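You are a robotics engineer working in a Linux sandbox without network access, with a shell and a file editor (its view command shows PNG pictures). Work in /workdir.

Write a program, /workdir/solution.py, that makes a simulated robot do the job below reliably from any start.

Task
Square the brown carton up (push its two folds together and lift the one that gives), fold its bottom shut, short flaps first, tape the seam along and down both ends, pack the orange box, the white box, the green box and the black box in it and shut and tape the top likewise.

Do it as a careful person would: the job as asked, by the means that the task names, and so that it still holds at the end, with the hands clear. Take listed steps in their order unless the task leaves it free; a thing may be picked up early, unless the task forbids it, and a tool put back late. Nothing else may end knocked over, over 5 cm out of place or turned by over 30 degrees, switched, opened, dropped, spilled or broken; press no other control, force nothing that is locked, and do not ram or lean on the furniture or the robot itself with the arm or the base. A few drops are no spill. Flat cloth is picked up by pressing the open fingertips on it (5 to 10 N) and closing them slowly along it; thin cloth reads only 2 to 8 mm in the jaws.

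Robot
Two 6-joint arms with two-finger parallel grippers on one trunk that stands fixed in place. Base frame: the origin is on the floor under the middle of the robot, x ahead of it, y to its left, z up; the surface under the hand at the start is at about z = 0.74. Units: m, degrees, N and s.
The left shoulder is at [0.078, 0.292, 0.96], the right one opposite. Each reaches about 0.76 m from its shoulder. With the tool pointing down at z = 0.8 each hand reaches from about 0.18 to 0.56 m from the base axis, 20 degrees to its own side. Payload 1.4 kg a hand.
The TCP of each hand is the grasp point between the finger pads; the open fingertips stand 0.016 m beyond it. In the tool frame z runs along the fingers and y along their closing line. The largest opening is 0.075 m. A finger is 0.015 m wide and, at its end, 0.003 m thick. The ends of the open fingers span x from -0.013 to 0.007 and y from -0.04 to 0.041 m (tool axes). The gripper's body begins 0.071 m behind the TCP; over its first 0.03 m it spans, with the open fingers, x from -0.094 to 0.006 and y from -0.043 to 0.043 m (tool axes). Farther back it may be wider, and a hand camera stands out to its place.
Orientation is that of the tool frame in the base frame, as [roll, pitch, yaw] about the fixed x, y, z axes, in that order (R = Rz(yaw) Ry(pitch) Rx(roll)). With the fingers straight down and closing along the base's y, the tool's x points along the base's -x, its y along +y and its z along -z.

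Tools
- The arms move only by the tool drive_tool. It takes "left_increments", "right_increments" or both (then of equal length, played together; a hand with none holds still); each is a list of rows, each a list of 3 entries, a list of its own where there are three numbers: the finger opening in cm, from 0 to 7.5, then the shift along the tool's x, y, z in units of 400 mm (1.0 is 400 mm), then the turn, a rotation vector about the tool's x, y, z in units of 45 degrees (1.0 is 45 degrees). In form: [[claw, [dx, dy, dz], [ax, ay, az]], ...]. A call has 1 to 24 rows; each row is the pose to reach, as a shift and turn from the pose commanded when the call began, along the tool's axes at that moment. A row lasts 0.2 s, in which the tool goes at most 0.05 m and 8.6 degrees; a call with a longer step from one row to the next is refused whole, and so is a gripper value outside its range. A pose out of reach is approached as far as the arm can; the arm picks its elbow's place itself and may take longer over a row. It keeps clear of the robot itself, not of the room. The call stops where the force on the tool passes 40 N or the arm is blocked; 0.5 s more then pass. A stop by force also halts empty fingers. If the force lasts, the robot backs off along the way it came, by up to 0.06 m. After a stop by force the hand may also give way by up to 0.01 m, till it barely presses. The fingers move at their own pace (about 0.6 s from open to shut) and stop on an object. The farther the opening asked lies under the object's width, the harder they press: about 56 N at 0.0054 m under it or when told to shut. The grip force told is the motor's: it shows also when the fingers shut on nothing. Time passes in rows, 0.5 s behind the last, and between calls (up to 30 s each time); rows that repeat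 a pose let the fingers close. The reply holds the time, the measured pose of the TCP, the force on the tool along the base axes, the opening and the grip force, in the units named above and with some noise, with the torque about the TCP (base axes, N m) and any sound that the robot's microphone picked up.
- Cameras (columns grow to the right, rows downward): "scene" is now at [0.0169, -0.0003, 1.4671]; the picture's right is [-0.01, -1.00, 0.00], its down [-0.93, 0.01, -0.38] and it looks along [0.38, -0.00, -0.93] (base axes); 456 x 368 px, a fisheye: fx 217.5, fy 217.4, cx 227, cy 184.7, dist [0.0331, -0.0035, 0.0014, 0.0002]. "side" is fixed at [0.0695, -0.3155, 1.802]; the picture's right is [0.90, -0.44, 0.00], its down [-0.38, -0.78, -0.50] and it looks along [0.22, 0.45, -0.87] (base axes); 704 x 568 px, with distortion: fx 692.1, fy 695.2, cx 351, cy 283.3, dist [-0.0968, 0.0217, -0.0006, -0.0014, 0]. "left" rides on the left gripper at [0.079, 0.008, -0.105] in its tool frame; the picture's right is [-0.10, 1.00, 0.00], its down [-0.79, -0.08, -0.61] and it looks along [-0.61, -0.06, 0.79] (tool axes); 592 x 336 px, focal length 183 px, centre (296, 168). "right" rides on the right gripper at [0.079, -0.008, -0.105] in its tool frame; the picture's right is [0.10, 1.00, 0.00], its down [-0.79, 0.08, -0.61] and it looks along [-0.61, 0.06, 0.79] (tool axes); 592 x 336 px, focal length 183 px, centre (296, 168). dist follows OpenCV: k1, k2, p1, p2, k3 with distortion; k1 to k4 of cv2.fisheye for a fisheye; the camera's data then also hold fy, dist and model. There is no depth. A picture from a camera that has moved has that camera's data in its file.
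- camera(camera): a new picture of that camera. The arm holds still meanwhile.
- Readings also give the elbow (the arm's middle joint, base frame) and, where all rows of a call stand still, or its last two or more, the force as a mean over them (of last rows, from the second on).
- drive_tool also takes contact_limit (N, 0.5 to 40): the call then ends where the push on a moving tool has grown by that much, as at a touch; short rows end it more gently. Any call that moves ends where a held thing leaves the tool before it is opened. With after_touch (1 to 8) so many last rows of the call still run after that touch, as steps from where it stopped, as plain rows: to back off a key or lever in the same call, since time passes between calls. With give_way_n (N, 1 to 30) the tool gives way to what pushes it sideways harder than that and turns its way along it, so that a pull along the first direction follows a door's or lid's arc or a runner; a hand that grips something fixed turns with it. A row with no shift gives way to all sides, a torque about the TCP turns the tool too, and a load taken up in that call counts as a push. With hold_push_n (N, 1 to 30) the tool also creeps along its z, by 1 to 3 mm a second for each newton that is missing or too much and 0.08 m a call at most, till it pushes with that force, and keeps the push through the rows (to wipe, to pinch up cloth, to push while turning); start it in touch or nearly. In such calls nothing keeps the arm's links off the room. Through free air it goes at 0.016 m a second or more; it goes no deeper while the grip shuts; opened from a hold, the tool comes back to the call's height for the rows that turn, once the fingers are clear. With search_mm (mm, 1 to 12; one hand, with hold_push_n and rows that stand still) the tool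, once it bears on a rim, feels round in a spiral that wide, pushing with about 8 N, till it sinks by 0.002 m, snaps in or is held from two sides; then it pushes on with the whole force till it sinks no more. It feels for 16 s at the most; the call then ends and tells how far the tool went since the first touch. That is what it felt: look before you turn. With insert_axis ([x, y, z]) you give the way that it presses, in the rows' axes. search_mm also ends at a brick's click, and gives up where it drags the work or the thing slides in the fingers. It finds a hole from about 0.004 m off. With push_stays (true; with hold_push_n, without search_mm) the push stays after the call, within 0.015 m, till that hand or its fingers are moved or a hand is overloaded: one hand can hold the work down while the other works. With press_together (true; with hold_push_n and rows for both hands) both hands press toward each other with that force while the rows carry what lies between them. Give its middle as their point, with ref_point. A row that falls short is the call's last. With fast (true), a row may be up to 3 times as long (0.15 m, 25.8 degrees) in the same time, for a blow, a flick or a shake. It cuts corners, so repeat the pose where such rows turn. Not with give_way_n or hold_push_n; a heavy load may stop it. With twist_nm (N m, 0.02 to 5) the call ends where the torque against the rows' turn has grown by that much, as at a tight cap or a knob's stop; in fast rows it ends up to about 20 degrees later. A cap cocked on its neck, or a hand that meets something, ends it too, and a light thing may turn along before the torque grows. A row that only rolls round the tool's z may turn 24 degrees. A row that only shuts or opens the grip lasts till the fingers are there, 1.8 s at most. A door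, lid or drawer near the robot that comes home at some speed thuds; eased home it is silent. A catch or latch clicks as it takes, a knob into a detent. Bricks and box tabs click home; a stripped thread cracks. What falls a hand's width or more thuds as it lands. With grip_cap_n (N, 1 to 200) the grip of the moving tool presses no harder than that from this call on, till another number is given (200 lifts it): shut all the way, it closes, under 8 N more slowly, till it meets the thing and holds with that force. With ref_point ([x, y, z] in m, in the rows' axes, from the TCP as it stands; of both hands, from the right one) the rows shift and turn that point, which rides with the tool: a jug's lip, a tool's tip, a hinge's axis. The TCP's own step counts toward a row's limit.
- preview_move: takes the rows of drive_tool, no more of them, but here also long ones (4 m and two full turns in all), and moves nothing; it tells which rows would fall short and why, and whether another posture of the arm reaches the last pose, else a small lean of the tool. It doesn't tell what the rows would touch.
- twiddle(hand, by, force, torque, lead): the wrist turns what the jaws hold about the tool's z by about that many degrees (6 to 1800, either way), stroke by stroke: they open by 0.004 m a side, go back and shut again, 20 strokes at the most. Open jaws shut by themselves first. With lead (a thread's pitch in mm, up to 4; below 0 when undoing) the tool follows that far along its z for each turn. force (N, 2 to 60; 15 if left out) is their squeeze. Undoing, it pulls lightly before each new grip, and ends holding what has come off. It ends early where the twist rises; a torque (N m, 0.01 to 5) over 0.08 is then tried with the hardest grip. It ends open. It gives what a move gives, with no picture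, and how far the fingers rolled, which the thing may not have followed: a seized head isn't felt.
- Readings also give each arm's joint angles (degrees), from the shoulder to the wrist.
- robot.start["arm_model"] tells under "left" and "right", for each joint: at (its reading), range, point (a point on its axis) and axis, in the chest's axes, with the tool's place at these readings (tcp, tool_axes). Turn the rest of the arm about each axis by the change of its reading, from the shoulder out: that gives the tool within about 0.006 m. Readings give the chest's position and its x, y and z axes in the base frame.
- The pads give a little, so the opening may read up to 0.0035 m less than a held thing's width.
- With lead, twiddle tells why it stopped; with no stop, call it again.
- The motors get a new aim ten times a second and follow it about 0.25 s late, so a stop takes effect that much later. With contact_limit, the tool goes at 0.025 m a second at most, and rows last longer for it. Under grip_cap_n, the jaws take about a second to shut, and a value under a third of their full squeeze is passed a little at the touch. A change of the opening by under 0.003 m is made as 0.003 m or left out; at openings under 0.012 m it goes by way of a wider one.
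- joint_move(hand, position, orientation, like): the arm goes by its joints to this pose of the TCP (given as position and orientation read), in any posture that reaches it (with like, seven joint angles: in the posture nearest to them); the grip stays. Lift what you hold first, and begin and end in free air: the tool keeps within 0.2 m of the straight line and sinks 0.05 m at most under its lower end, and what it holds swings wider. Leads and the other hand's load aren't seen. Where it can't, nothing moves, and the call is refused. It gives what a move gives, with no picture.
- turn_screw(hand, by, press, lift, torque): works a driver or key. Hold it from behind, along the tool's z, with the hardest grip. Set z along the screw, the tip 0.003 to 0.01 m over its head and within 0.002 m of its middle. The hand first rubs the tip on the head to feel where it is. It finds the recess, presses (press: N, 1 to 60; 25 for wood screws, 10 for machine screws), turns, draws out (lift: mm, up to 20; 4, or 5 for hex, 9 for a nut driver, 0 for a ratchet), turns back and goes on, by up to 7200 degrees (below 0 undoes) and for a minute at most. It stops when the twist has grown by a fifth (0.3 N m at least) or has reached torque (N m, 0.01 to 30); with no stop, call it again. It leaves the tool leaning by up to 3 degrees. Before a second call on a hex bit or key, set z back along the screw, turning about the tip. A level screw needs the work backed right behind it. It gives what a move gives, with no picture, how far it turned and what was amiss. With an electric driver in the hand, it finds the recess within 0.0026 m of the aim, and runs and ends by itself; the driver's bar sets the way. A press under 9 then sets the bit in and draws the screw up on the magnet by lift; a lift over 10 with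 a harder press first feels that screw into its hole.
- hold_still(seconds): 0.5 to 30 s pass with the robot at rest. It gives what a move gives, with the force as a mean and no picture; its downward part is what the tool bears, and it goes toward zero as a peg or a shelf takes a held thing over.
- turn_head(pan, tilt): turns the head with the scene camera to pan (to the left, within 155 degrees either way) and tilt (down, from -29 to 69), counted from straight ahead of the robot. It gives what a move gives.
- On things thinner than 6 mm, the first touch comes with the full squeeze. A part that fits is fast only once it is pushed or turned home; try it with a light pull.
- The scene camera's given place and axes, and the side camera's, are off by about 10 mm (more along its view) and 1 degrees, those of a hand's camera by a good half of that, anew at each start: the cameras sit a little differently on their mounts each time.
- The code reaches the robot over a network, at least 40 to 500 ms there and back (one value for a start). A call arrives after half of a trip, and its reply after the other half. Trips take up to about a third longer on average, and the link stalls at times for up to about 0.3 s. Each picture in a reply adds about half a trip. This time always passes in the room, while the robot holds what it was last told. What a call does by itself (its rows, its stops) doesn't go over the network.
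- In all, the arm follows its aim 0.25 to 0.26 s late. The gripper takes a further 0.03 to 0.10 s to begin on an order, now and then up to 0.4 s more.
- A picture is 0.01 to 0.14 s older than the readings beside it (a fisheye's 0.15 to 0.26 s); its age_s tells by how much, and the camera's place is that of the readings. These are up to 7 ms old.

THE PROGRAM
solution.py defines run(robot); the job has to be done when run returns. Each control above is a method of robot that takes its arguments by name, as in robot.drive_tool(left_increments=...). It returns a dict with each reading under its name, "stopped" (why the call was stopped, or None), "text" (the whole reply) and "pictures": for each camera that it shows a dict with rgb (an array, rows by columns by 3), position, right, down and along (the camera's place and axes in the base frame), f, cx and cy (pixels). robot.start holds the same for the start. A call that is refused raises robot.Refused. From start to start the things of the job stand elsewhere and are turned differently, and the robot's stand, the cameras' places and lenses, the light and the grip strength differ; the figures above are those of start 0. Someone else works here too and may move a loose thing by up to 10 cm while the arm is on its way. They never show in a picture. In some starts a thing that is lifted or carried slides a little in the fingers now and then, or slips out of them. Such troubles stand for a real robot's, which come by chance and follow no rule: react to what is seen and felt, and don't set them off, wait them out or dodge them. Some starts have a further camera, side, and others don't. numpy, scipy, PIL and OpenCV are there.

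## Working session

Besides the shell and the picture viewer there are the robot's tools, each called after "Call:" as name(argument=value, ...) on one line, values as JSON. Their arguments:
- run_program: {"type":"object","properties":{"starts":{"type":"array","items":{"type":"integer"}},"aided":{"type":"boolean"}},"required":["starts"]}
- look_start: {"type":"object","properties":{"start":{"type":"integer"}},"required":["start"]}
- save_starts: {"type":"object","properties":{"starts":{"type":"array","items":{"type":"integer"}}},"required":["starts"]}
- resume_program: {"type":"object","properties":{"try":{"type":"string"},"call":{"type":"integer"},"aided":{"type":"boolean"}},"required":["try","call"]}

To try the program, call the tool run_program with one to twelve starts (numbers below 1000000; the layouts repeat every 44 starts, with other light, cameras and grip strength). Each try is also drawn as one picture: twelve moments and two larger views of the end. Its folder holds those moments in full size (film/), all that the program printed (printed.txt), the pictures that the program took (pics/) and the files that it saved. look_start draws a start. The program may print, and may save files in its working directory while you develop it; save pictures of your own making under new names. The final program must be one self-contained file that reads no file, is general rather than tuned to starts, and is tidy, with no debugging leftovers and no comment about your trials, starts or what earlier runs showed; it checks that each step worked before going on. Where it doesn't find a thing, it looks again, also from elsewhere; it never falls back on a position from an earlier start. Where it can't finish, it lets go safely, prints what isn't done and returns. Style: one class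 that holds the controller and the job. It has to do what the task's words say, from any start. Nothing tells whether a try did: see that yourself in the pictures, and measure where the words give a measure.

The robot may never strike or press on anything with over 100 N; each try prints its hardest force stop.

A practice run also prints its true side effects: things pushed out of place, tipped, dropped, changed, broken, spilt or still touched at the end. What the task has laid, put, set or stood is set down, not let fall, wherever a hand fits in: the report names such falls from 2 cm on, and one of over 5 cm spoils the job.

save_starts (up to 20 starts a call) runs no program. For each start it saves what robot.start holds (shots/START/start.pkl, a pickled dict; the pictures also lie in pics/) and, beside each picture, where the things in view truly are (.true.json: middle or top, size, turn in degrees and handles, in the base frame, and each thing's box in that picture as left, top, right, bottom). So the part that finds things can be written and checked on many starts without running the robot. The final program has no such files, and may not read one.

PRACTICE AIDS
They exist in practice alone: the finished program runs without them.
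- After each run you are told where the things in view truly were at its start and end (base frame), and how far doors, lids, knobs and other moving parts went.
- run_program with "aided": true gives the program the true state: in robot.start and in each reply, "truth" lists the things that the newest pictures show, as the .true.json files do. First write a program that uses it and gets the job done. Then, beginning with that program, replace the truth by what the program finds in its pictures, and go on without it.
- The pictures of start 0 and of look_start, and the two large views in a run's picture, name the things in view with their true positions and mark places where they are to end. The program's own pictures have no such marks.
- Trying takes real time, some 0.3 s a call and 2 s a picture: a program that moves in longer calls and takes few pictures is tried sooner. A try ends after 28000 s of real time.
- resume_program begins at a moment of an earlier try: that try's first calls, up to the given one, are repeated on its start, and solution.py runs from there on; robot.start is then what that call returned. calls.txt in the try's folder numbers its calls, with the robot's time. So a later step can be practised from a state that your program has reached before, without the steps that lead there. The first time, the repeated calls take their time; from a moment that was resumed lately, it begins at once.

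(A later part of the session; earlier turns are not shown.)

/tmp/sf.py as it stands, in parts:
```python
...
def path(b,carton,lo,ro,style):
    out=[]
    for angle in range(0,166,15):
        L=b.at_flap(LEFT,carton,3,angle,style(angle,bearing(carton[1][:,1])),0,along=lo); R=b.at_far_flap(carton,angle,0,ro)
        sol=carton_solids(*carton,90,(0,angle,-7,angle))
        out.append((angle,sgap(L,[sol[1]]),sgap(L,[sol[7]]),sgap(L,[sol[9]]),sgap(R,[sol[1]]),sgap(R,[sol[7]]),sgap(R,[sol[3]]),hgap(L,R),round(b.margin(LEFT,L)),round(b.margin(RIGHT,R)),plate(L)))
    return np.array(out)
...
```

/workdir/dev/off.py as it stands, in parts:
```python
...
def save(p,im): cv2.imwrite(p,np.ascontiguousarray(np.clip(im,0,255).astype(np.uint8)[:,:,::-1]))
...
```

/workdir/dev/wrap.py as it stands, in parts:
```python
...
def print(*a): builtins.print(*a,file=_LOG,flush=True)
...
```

```bash
cd /workdir; ls runs/103_start2044/pics | tail -50 | tr '\n' ' '; ls runs/103_start2044/film; awk 'NR>=375' runs/103_start2044/calls.txt | awk '{printf "%s %s %s; ", $1,$2,$4}'; cat src/e_tape.py
```

```text
390_scene.json 390_scene.png 392_scene.json 392_scene.png 395_scene.json 395_scene.png 398_left.json 398_left.png 401_right.json 401_right.png 417_scene.json 417_scene.png 419_scene.json 419_scene.png 422_scene.json 422_scene.png 425_left.json 425_left.png 428_right.json 428_right.png 444_scene.json 444_scene.png 446_scene.json 446_scene.png 449_scene.json 449_scene.png 452_left.json 452_left.png 455_right.json 455_right.png 471_scene.json 471_scene.png 473_scene.json 473_scene.png 476_scene.json 476_scene.png 479_left.json 479_left.png 482_right.json 482_right.png 498_scene.json 498_scene.png 500_scene.json 500_scene.png 503_scene.json 503_scene.png 506_left.json 506_left.png 509_left.json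 509_left.png 00_0s.png
01_67s.png
02_132s.png
03_238s.png
04_372s.png
05_458s.png
06_567s.png
07_614s.png
08_654s.png
09_691s.png
10_759s.png
11_792s.png
375 643.2 drive_tool; 376 644.0 joint_move; 377 644.8 joint_move; 378 646.8 drive_tool; 379 648.8 drive_tool; 380 648.9 camera; 381 650.6 turn_head; 382 650.7 camera; 383 652.1 turn_head; 384 653.8 turn_head; 385 653.9 camera; 386 655.2 turn_head; 387 659.6 drive_tool; 388 659.7 camera; 389 663.4 drive_tool; 390 667.9 drive_tool; 391 667.9 camera; 392 671.6 drive_tool; 393 672.8 drive_tool; 394 673.6 drive_tool; 395 674.4 drive_tool; 396 675.2 drive_tool; 397 676.0 drive_tool; 398 676.7 drive_tool; 399 677.5 drive_tool; 400 678.3 drive_tool; 401 679.1 drive_tool; 402 679.9 drive_tool; 403 680.7 joint_move; 404 681.5 joint_move; 405 683.5 drive_tool; 406 685.5 drive_tool; 407 685.6 camera; 408 687.4 turn_head; 409 687.4 camera; 410 688.8 turn_head; 411 690.5 turn_head; 412 690.6 camera; 413 692.0 turn_head; 414 696.3 drive_tool; 415 696.4 camera; 416 700.1 drive_tool; 417 704.5 drive_tool; 418 704.5 camera; 419 708.2 drive_tool; 420 709.4 drive_tool; 421 710.2 drive_tool; 422 711.0 drive_tool; 423 711.8 drive_tool; 424 712.5 drive_tool; 425 713.3 drive_tool; 426 714.1 drive_tool; 427 714.9 drive_tool; 428 715.7 drive_tool; 429 716.5 drive_tool; 430 717.3 joint_move; 431 718.1 joint_move; 432 720.1 drive_tool; 433 722.1 drive_tool; 434 722.1 camera; 435 724.0 turn_head; 436 724.0 camera; 437 725.4 turn_head; 438 727.2 turn_head; 439 727.2 camera; 440 728.6 turn_head; 441 733.1 drive_tool; 442 733.1 camera; 443 736.8 drive_tool; 444 741.2 drive_tool; 445 741.3 camera; 446 745.0 drive_tool; 447 746.2 drive_tool; 448 747.0 drive_tool; 449 747.8 drive_tool; 450 748.6 drive_tool; 451 749.4 drive_tool; 452 750.2 drive_tool; 453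 751.0 drive_tool; 454 751.8 drive_tool; 455 752.7 drive_tool; 456 753.5 drive_tool; 457 754.2 joint_move; 458 755.0 joint_move; 459 757.0 drive_tool; 460 759.0 drive_tool; 461 759.1 camera; 462 760.9 turn_head; 463 761.0 camera; 464 762.3 turn_head; 465 764.0 turn_head; 466 764.1 camera; 467 765.5 turn_head; 468 769.9 drive_tool; 469 769.9 camera; 470 773.6 drive_tool; 471 777.5 drive_tool; 472 777.6 camera; 473 778.5 drive_tool; 474 779.3 drive_tool; 475 780.1 drive_tool; 476 780.9 drive_tool; 477 781.6 drive_tool; 478 782.4 drive_tool; 479 783.2 drive_tool; 480 784.0 drive_tool; 481 784.8 drive_tool; 482 785.6 drive_tool; 483 786.4 joint_move; 484 787.2 joint_move; 485 789.2 drive_tool; 486 792.2 drive_tool;     # ---- The tape gun. A hold is the pose of the left hand in the gun's frame. ----

    TAPING_HOLD = (vec(-0.062, -0.017, 0), rot(X, 180))
    SHIFTING_HOLDS = [(vec(-0.085, -0.017, 0.002), rot(Z, turn) @ rot(Y, -tilt) @ DOWN)
                      for turn, tilt in ((0, 0), (180, 0), (0, 15), (180, 15), (0, 30), (0, 42))]
    LID_PUSH = 7

    def find_gun(self):
        def find(view):
            for guess, reach, turn in ((self.gun_place, 0.14, 30), ((0.44, 0.2, 0), 0.36, 180)):
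                for shape in (gun_lying, gun_overturned):
                    if guess is not None and (found := locate(view, shape, 'red', guess, reach, turn))[1] > 0.55:
                        return found[0], shape
            return None
        self.gun_place, self.gun_shape = self.seek('tape gun', find)

    def at_lying_gun(self, place, hold, rise=0):
        frame = rot(Z, place[2])
        return vec(*place[:2], TABLE + GUN[2] / 2 + rise) + frame @ hold[0], frame @ hold[1]

    def holds_gun(self):
        return self.claw[LEFT] == 0 and abs(self.opening(LEFT) - 0.022) < 0.005

    def grasp_gun(self, hold):
        """Grips the lying gun, after a last look at it from close by."""
        middle, axes = self.at_lying_gun(self.gun_place, (vec(-0.04, -0.01, 0), hold[1]))
        self.swing((*self.reaching(LEFT, lambda axes: (middle - 0.16 * axes[:, 2], axes), axes, 2), 6), hold=2)
        view = self.look(LEFT)
        self.gun_place, [(points, matched)] = fit_outline(lambda x: (self.gun_shape(*x), [view]), self.gun_place,
                                                          (0.01, 0.01, 4), 'red', (14, 6, 3))
        if matched < 0.5 * max(points, 30):
            raise Failure('the tape gun is not where it was')
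        position, axes = self.at_lying_gun(self.gun_place, hold)
        self.move((position - 0.05 * axes[:, 2], axes))
        self.settle((position, axes))
        self.grip(LEFT, 0, grip_cap_n=200)
        if not self.holds_gun():
            raise Failure('the tape gun was missed')
        self.gun_hold, self.burden[LEFT] = hold, (GUN_WEIGHT * Z, (GUN_MIDDLE - hold[0]) @ hold[1])

    def slipped(self, slip):
        """The taping hold after the gun has slid along and across the fingers and turned between them."""
        grasp, axes = self.TAPING_HOLD
        return grasp + (slip[0], 0, slip[1]), rot(Y, slip[2]) @ axes

    def held_gun(self, view, slip):
        """The gun's solids, in the frame of a picture from the hand that holds it."""
        (position, axes), (grasp, grasp_axes) = view['hand'], self.slipped(slip)
        return gun_solids(position - axes @ grasp_axes.T @ grasp, axes @ grasp_axes.T)

    def see_slip(self, earlier):
        """The gun's slip since an earlier picture of the hand's camera, told by how far its edges have moved."""
        spread, solids = vec(0.005, 0.004, 3), self.held_gun(earlier, np.zeros(3))
        earlier['clear'] = unhidden(earlier, [placed(solid, *earlier['hand']) for solid in hand_solids(0.022)[:3]])
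        weights, normals = outline(earlier, solids)
        pixels, *moved = (project(earlier, weights @ np.concatenate(self.held_gun(earlier, slip)))
                          for slip in (np.zeros(3), *np.diag(spread)))
        before, after = (find_edges(dict(earlier, rgb=view['rgb']), pixels, normals, 'red', 40)
                         for view in (earlier, self.look(LEFT)))
        found = ~np.isnan(after - before)
        slopes, shifts = np.sum((moved - pixels) * normals, axis=2).T[found], (after - before)[found]
        slip = np.zeros(3)
        for tolerance in (20, 10, 5, 2, 1):
            trust = 0.05 / (1 + ((slopes @ slip - shifts) / tolerance) ** 2)
            slip = np.linalg.solve(slopes.T * trust @ slopes + np.eye(3), slopes.T * trust @ shifts)
        return slip * spread

    def release_gun(self, position, axes):
        """Sets the gun down from just over the mat and takes the hand away."""
        self.settle((position + 0.015 * Z, axes), tolerance=0.002, tries=2)
        self.move((position - 0.003 * Z, axes), step=0.004, hold=1)
        self.burden[LEFT] = None
        self.move((position, axes), hold=2)
        self.grip(LEFT, 6, grip_cap_n=200)
        self.move([(position - 0.05 * axes[:, 2], axes), (position - 0.05 * axes[:, 2] + 0.06 * Z, axes)])
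        self.park(LEFT)

    def plan_shift(self, goal):
        """The best (cost, hold, poses) for taking the lying gun to a goal, or as far toward it as the arm can."""
        plans = []
        for (rank, hold), laps in itertools.product(enumerate(self.SHIFTING_HOLDS), (0, -360, 360)):
            (start, axes), (end, _) = (self.at_lying_gun(place, hold) for place in (self.gun_place, goal))
            turn = wrap(goal[2] - self.gun_place[2], 360) + laps
            way = [(start + (end - start) * share, rot(Z, turn * share) @ axes) for share in np.linspace(0, 1, 13)]
            poses = list(itertools.takewhile(lambda pose: self.margin(LEFT, pose) > 3, way))
            if len(poses) > 1 and abs(turn) < 270 and clearance(way[0], 0.06, [bounds(self.solids)]) > 0.003:
                plans.append((abs(turn) / 100 + rank / 10 + (len(way) - len(poses)) / 3, hold, poses))
        if not plans:
            raise Failure('the tape gun is out of reach')
        return cheapest(plans)

    def right_gun(self):
        """Lifts the overturned gun by its end in a loose grip till it hangs, and lays it down the other way round."""
        def at(x, z, tilt):
            return vec(x, y, TABLE + z), facing(LEFT, 0, tilt)
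        self.grasp_gun((vec(-0.112, -0.017, -0.006), rot(Y, -36) @ DOWN))
        (x, y, _), length = self.aim[LEFT][0], 0.286
        self.burden[LEFT] = GUN_WEIGHT / 2 * Z, 0 * Z
        self.grip(LEFT, 0, grip_cap_n=10)
        self.move([at(0.44 + (x - 0.44) * np.cos(angle), 0.025 + length * np.sin(angle), 36 + 10 * angle)
                   for angle in np.radians(range(10, 91, 10))], step=0.015, hold=4)
        self.grip(LEFT, 0, grip_cap_n=200)
        way = [at(0.325 + length * np.sin(angle), 0.008 + 0.021 * np.sin(angle) + length * np.cos(angle), 32 - 4.5 * angle)
               for angle in np.radians(range(20, 91, 10))]
        self.move([(way[0][0] + 0.025 * Z, way[0][1]), way[0]], step=0.01)
        self.grip(LEFT, 0, grip_cap_n=10)
        self.move(way[:-1], step=0.015)
        self.release_gun(*way[-1])
        self.gun_place = vec(0.48, y, 180)

    def shift_gun(self, goal):
        """Takes the gun, just clear of the mat, to some (x, y, yaw); if it lies by the carton, to the left first."""
        for _ in range(8):
            self.find_gun()
            x, y, yaw = self.gun_place
            aim = goal if self.gun_shape is gun_lying else vec(0.46, self.gun_home[1], 0)
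            if np.hypot(x - aim[0], y - aim[1]) > 0.02 or abs(wrap(yaw - aim[2], 360)) > 8:
                _, hold, poses = self.plan_shift(vec(x, aim[1], yaw) if y < self.spot[1] + 0.17 else aim)
                self.grasp_gun(hold)
                self.move([(position + 0.015 * Z, axes) for position, axes in poses], step=0.012)
                self.release_gun(*poses[-1])
                self.gun_place = vec(*placed(-hold[0] @ hold[1], *poses[-1])[:2], bearing((poses[-1][1] @ hold[1].T)[:, 0]))
            elif self.gun_shape is gun_overturned:
                self.right_gun()
            else:
                return
        raise Failure('the tape gun could not be brought to its place')

    def carry_gun(self, by_way_of, goal):
        """Turns the gun evenly to a pose of the hand, while its roller goes there by way of some point."""
        (start, axes), roller = self.aim[LEFT], self.roller_in_hand()
        points = np.array([placed(roller, start, axes), by_way_of, placed(roller, *goal)])
        poses = []
        for share in np.linspace(0, 1, 11)[1:]:
            turning = axes @ turned(turn_between(axes, goal[1]) * share)
            poses.append(([np.interp(share, (0, 0.6, 1), values) for values in points.T] - turning @ roller, turning))
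        self.move(poses, step=0.03, hold=1)

    def put_gun_down(self):
        """Lays the gun back where it was taken from, passing to the left of the carton."""
        pose = self.at_lying_gun(self.gun_place, self.gun_hold)
        height = max(placed(self.roller_in_hand(), *self.aim[LEFT])[2] - 0.05, TABLE + 0.07)
        self.carry_gun(vec(0.38, self.spot[1] + 0.19, height), (pose[0] + 0.03 * Z, pose[1]))
        self.release_gun(*pose)

    # ---- Taping ----

    def roller_in_hand(self):
        return (ROLLER - self.gun_hold[0]) @ self.gun_hold[1]

    def roller(self, carton):
        """Where the roller is in the carton's frame."""
        return (placed(self.roller_in_hand(), *self.pose(LEFT)) - carton[0]) @ carton[1]

    def at_seam(self, carton, point, lean, force=0 * Z):
        """The left hand's aim for the roller at a point of the carton's frame, with the gun leaning ahead."""
        (centre, frame), (grasp, axes) = carton, self.gun_hold
        gun = frame @ rot(Y, lean) @ np.c_[-Z, -X, Y]
        pose = centre + frame @ point + gun @ (grasp - ROLLER), gun @ axes
        return self.pushing(LEFT, pose, frame @ force, self.roller_in_hand())

    def on_lid(self, carton, x, y, height, force=0, lean=41):
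        """The aim for the right hand's shut fingers, their sloping backs lying across the seam and pressing down."""
        centre, frame = carton
        point = centre + frame @ (x, y, HINGES[0] + CARD / 2 + height)
        return (*self.reaching(RIGHT, lambda axes: self.pushing(RIGHT, tip_on(point, axes), -force * Z),
                               facing(RIGHT, lean, 6, bearing(frame[:, 0]), 90), 3), 0)

    def hold_flaps(self, carton):
        """Presses both long flaps down on the far half of the seam."""
        lid = functools.partial(self.on_lid, carton, 0.062)
        self.swing(right=lid(0.024, 0.085))
        self.settle(right=lid(0.024, 0.05), tries=2)
        self.confirm_carton()
        self.move(right=[lid(0.024, 0.036, 2), lid(0.022, 0.02, 7), lid(0.019, 0.008, 10)], step=0.008)
        self.bear_down(RIGHT, lambda rise: lid(0.018, rise, 12), 13)

    def brace(self, carton):
        """Takes the right hand off the seam and presses on the carton beside it."""
        lid = functools.partial(self.on_lid, carton, 0.01, -0.052, lean=38)
        self.move(right=[self.on_lid(carton, *place) for place in (
            (0.062, 0.018, 0), (0.066, 0.01, 0.025, 0, 46), (0.05, -0.052, 0.025, 0, 46))], step=0.015)
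        self.settle(right=lid(0.012), tries=2)
        self.move(right=lid(0), step=0.006)
        self.bear_down(RIGHT, lambda rise: lid(rise, 12), 12)

    def draw(self, carton, x, z, ahead=0, down=0):
        """Aims the roller at a point of the seam's plane with some force; tells the (x, z) that it has got to."""
        self.steer -= 0.6 * self.roller(carton)[1]
        lean = np.interp(x, (-0.04, 0.08), (15, 42))
        self.move(self.at_seam(carton, vec(x, self.steer, z), lean, vec(ahead, 0, -down)), step=0.008, hold=1)
        x, y, z = self.roller(carton)
        if abs(y) > 0.025:
            raise Failure('the roller left the seam')
        return x, z

    def draw_on_lid(self, carton, x):
        """Draws the roller to some x and adjusts its push on the lid; tells the height that it is at."""
        z = self.draw(carton, x, ROLLER_WAY[1], down=self.press)[1]
        self.press = np.clip(self.press + 0.35 * (self.LID_PUSH - GUN_WEIGHT - self.force(LEFT)[2]), 5, 12)
        return z

    def start_tape(self, carton):
        """Sticks the tape on the near end and draws it up, round the edge and a third of the way along."""
        end, top = ROLLER_WAY
        self.move([self.at_seam(carton, vec(-0.13, *place), 15) for place in ((0.025, 0.07), (0, -0.005))], step=0.025)
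        self.settle(self.at_seam(carton, vec(-end - 0.012, 0, 0), 15))
        self.steer = 0
        self.draw(carton, -end, 0, 2)
        wall = np.median([self.draw(carton, -end, height, 5)[0] for height in np.arange(0, 0.04, 0.009)])
        for height in np.arange(0.04, top + 0.028, 0.004):
            if self.draw(carton, -end, height, 3.3 + 100 * max(height - top, 0))[0] > wall + 0.013:
                break
        else:
            raise Failure('the roller is caught at the near end')
        self.steer, self.press = 0, self.LID_PUSH
        for x in np.linspace(wall + 0.018, -0.04, 5):
            if self.draw_on_lid(carton, x) < top - 0.022:
                raise Failure('the roller fell back off the lid')

    def finish_tape(self, carton):
        """Draws the tape on to the far edge and down that end."""
        end, top = ROLLER_WAY
        lid = np.median([self.draw_on_lid(carton, x) for x in np.linspace(self.roller(carton)[0], 0.08, 7)[1:]])
        for x in np.arange(0.085, end + 0.036, 0.005):
            x, z = self.draw(carton, x, top, down=self.press - 1)
            if x > end - 0.01 and (lid - z) / 0.005 - self.force(LEFT)[2] / 6 > 1.25:
                break
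        else:
            raise Failure('the roller is caught at the far end')
        self.draw(carton, end + 0.002, lid - 0.022)
        self.draw(carton, end, lid - 0.022, -2.5, 0.5)
        for height in np.linspace(lid - 0.022, 0.008, 4):
            self.heard = ''
            self.draw(carton, end, height, -5, 0.5)

    def cut_tape(self, carton):
        """Rocks the gun back till its blade parts the tape, and takes both hands away."""
        lean = 42
        while 'snap' not in self.heard and lean > 26:
            lean -= 4
            self.move(self.at_seam(carton, vec(ROLLER_WAY[0], self.steer, 0.008), lean, -4 * X), hold=1)
        self.move([self.at_seam(carton, vec(*point), lean) for *point, lean in (
            (0.135, 0, 0.008, lean), (0.15, 0, 0.03, 24), (0.16, 0, 0.06, 15), (0.15, 0.05, 0.075, 10),
            (0.11, 0.125, 0.06, 10))], step=0.015)
        self.move(right=self.on_lid(carton, 0.01, -0.07, 0.07))
        self.park(RIGHT)

    def inspect_tape(self, stance):
        """Looks at the lid and at both ends for the tape."""
        centre, frame = carton = self.find_carton(stance, SHUT)
        yaw, end = bearing(frame[:, 0]), LENGTH / 2 + CARD
        covers = [tape_cover(self.look('scene'), carton, SEAM)]
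        poses = {LEFT: (centre + frame @ (0.18, 0.09, 0.062), facing(LEFT, 33, -10, yaw, -140), OPEN),
                 RIGHT: (centre + frame @ (-0.088, -0.086, 0.076), facing(RIGHT, 30, 33, yaw, 34), OPEN)}
        raised = {hand: (position + 0.05 * Z, *rest) for hand, (position, *rest) in poses.items()}
        self.swing(**raised)
        self.move(**poses, hold=2)
        for hand, side in SIDE.items():
            covers.append(tape_cover(self.look(hand), carton, [(side * end, z) for z in np.linspace(0.036, 0.014, 8)]))
        self.move(**raised)
        self.park(*HANDS)
        if min(covers) < 0.85:
            self.taped = None
            raise Failure('the tape does not cover the seam and both ends')

    def tape_seam(self, stance):
        """Tapes the seam on top of the carton, along and down both ends.

        The gun is first turned on the mat, since the far end needs a hold that its place of rest doesn't allow.
        """
        if self.taped is not stance:
            self.shift_gun(vec(0.41, max(self.gun_home[1] - 0.065, self.spot[1] + 0.29), -105))
            self.hold_flaps(self.place_carton(stance, CREASED, SHUT))
            carton = self.find_carton(stance, SHUT)
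            self.grasp_gun(self.TAPING_HOLD)
            at_first = dict(self.look(LEFT), hand=self.pose(LEFT))
            self.move([self.shifted(LEFT, height * Z) for height in (0.01, 0.03)], step=0.02)
            self.carry_gun(placed(vec(-0.03, 0.135, 0.085), *carton), self.at_seam(carton, vec(-0.125, 0.03, 0.085), 15))
            self.gun_hold = self.slipped(self.see_slip(at_first))
            self.start_tape(carton)
            self.brace(carton)
            self.finish_tape(carton)
            self.taped = stance
            self.cut_tape(carton)
            self.put_gun_down()
        self.inspect_tape(stance)
```

View /workdir/runs/103_start2044/film.png

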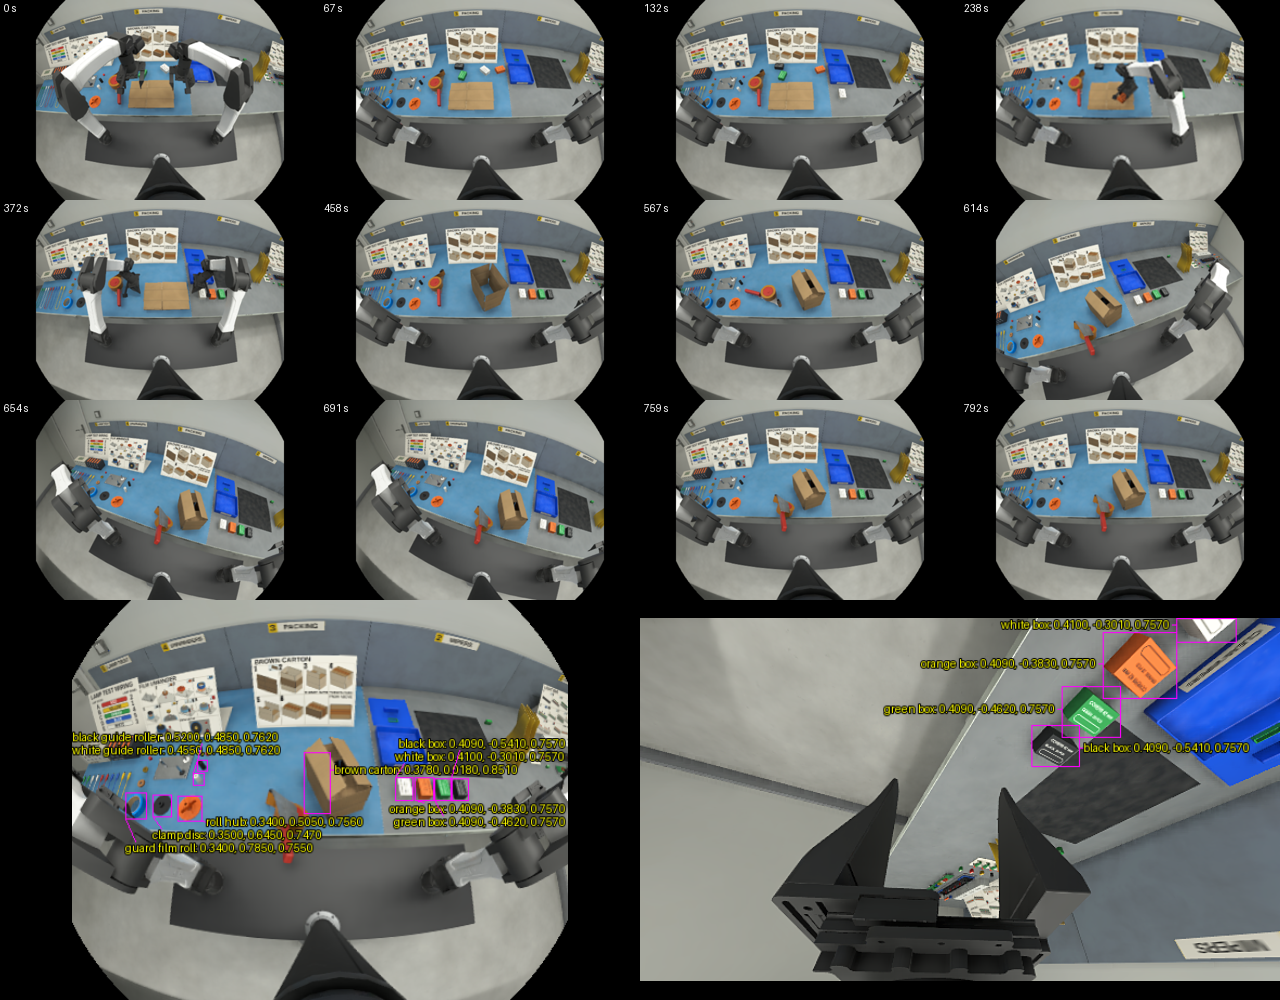

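```bash
cd /workdir; awk 'NR>=305 && NR<=375' runs/103_start2044/calls.txt | awk '{printf "%s %s %s; ", $1,$2,$4}'; echo; ls runs/103_start2044/pics | grep png | awk -F_ '$1>325 && $1<402' | tr '\n' ' '; python3 - <<'EOF'
from PIL import Image
import glob,os
fs=[f for f in sorted(glob.glob('/workdir/runs/103_start2044/pics/*.png')) if 335<int(os.path.basename(f)[:3])<402]
fs=fs[-12:]
W=Image.new('RGB',(1600,1050))
from PIL import ImageDraw
for i,f in enumerate(fs):
    im=Image.open(f).convert('RGB'); im.thumbnail((400,350)); ImageDraw.Draw(im).text((3,3),os.path.basename(f),fill='yellow'); W.paste(im,(i%4*400,i//4*350))
W.save('/tmp/m.png')
EOF
```

```text
305 540.7 camera; 306 542.1 drive_tool; 307 543.4 drive_tool; 308 544.4 drive_tool; 309 545.7 drive_tool; 310 551.2 drive_tool; 311 552.2 drive_tool; 312 553.2 drive_tool; 313 554.2 drive_tool; 314 556.0 drive_tool; 315 557.1 drive_tool; 316 558.9 drive_tool; 317 560.3 drive_tool; 318 565.7 drive_tool; 319 566.5 drive_tool; 320 566.6 camera; 321 566.8 camera; 322 571.4 drive_tool; 323 572.4 drive_tool; 324 573.4 drive_tool; 325 574.4 drive_tool; 326 574.4 camera; 327 577.1 drive_tool; 328 578.3 drive_tool; 329 578.4 camera; 330 581.9 drive_tool; 331 581.9 camera; 332 583.2 drive_tool; 333 584.4 drive_tool; 334 585.4 drive_tool; 335 586.8 drive_tool; 336 586.9 camera; 337 588.0 drive_tool; 338 593.9 drive_tool; 339 594.7 drive_tool; 340 595.7 drive_tool; 341 596.5 drive_tool; 342 597.5 drive_tool; 343 598.3 drive_tool; 344 599.1 drive_tool; 345 599.9 drive_tool; 346 600.9 drive_tool; 347 601.6 drive_tool; 348 602.6 drive_tool; 349 603.4 joint_move; 350 604.2 joint_move; 351 607.9 drive_tool; 352 612.0 drive_tool; 353 612.1 camera; 354 613.9 turn_head; 355 614.0 camera; 356 615.4 turn_head; 357 617.1 turn_head; 358 617.2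 camera; 359 618.6 turn_head; 360 623.0 drive_tool; 361 623.1 camera; 362 626.8 drive_tool; 363 631.2 drive_tool; 364 631.3 camera; 365 635.0 drive_tool; 366 636.1 drive_tool; 367 636.9 drive_tool; 368 637.7 drive_tool; 369 638.5 drive_tool; 370 639.2 drive_tool; 371 640.0 drive_tool; 372 640.8 drive_tool; 373 641.6 drive_tool; 374 642.4 drive_tool; 375 643.2 drive_tool; 
338_scene.png 340_left.png 356_scene.png 357_scene.png 362_scene.png 365_scene.png 367_left.png 372_left.png 390_scene.png 392_scene.png 395_scene.png 398_left.png 401_right.png 
```

View /tmp/m.png

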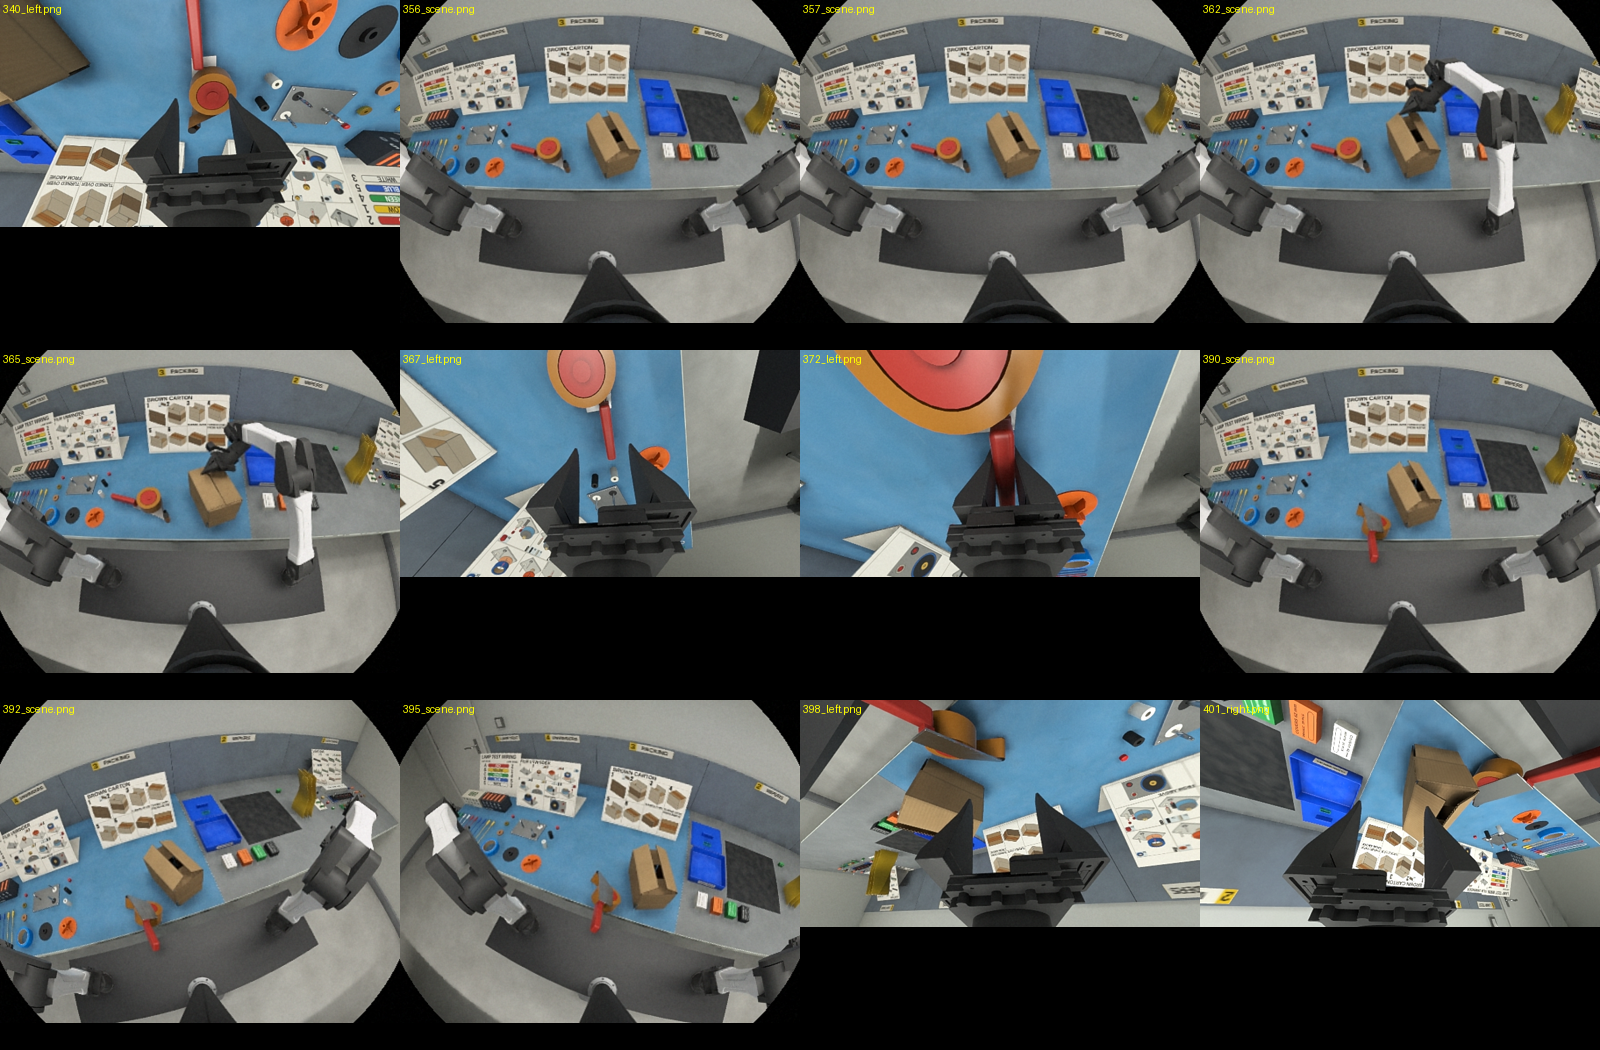

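```bash
cd /workdir; python3 - <<'EOF'
from PIL import Image, ImageDraw
import glob,os,json
import numpy as np
def num(f): return int(os.path.basename(f).split('_')[0])
starts=[s for s in range(2036,2048) if s!=2044]
for part,ss in enumerate((starts[:6],starts[6:])):
    W=Image.new('RGB',(1800,250*len(ss)))
    for r,s in enumerate(ss):
        fs=sorted(glob.glob(f'/workdir/runs/103_start{s}/pics/*.png'),key=num)
        # inspection = scene, ..., left immediately followed by right
        pairs=[i for i in range(len(fs)-1) if fs[i].endswith('left.png') and fs[i+1].endswith('right.png') and num(fs[i+1])-num(fs[i])==1 and num(fs[i])>200]
        print(s,[num(fs[i]) for i in pairs])
        c=0
        for i in pairs[-2:]:
            for f in (fs[i-1],fs[i],fs[i+1]):
                im=Image.open(f).convert('RGB')
                if 'scene' in f: im=im.crop((170,90,320,215)).resize((300,250),Image.LANCZOS)
                else: im=im.crop((130,0,460,275)).resize((300,250),Image.LANCZOS)
                ImageDraw.Draw(im).text((3,3),f'{s} '+os.path.basename(f),fill='yellow'); W.paste(im,(c*300,r*250)); c+=1
    W.save(f'/tmp/tape{part}.png')
EOF
```

```text
2036 [383, 642]
2037 [379, 640]
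2038 [426, 685]
2039 [438, 703]
2040 [384, 669]
2041 [407, 731]
2042 [454, 738]
2043 [433, 687]
2045 [388, 648]
2046 [445, 709]
2047 [418, 674]
```

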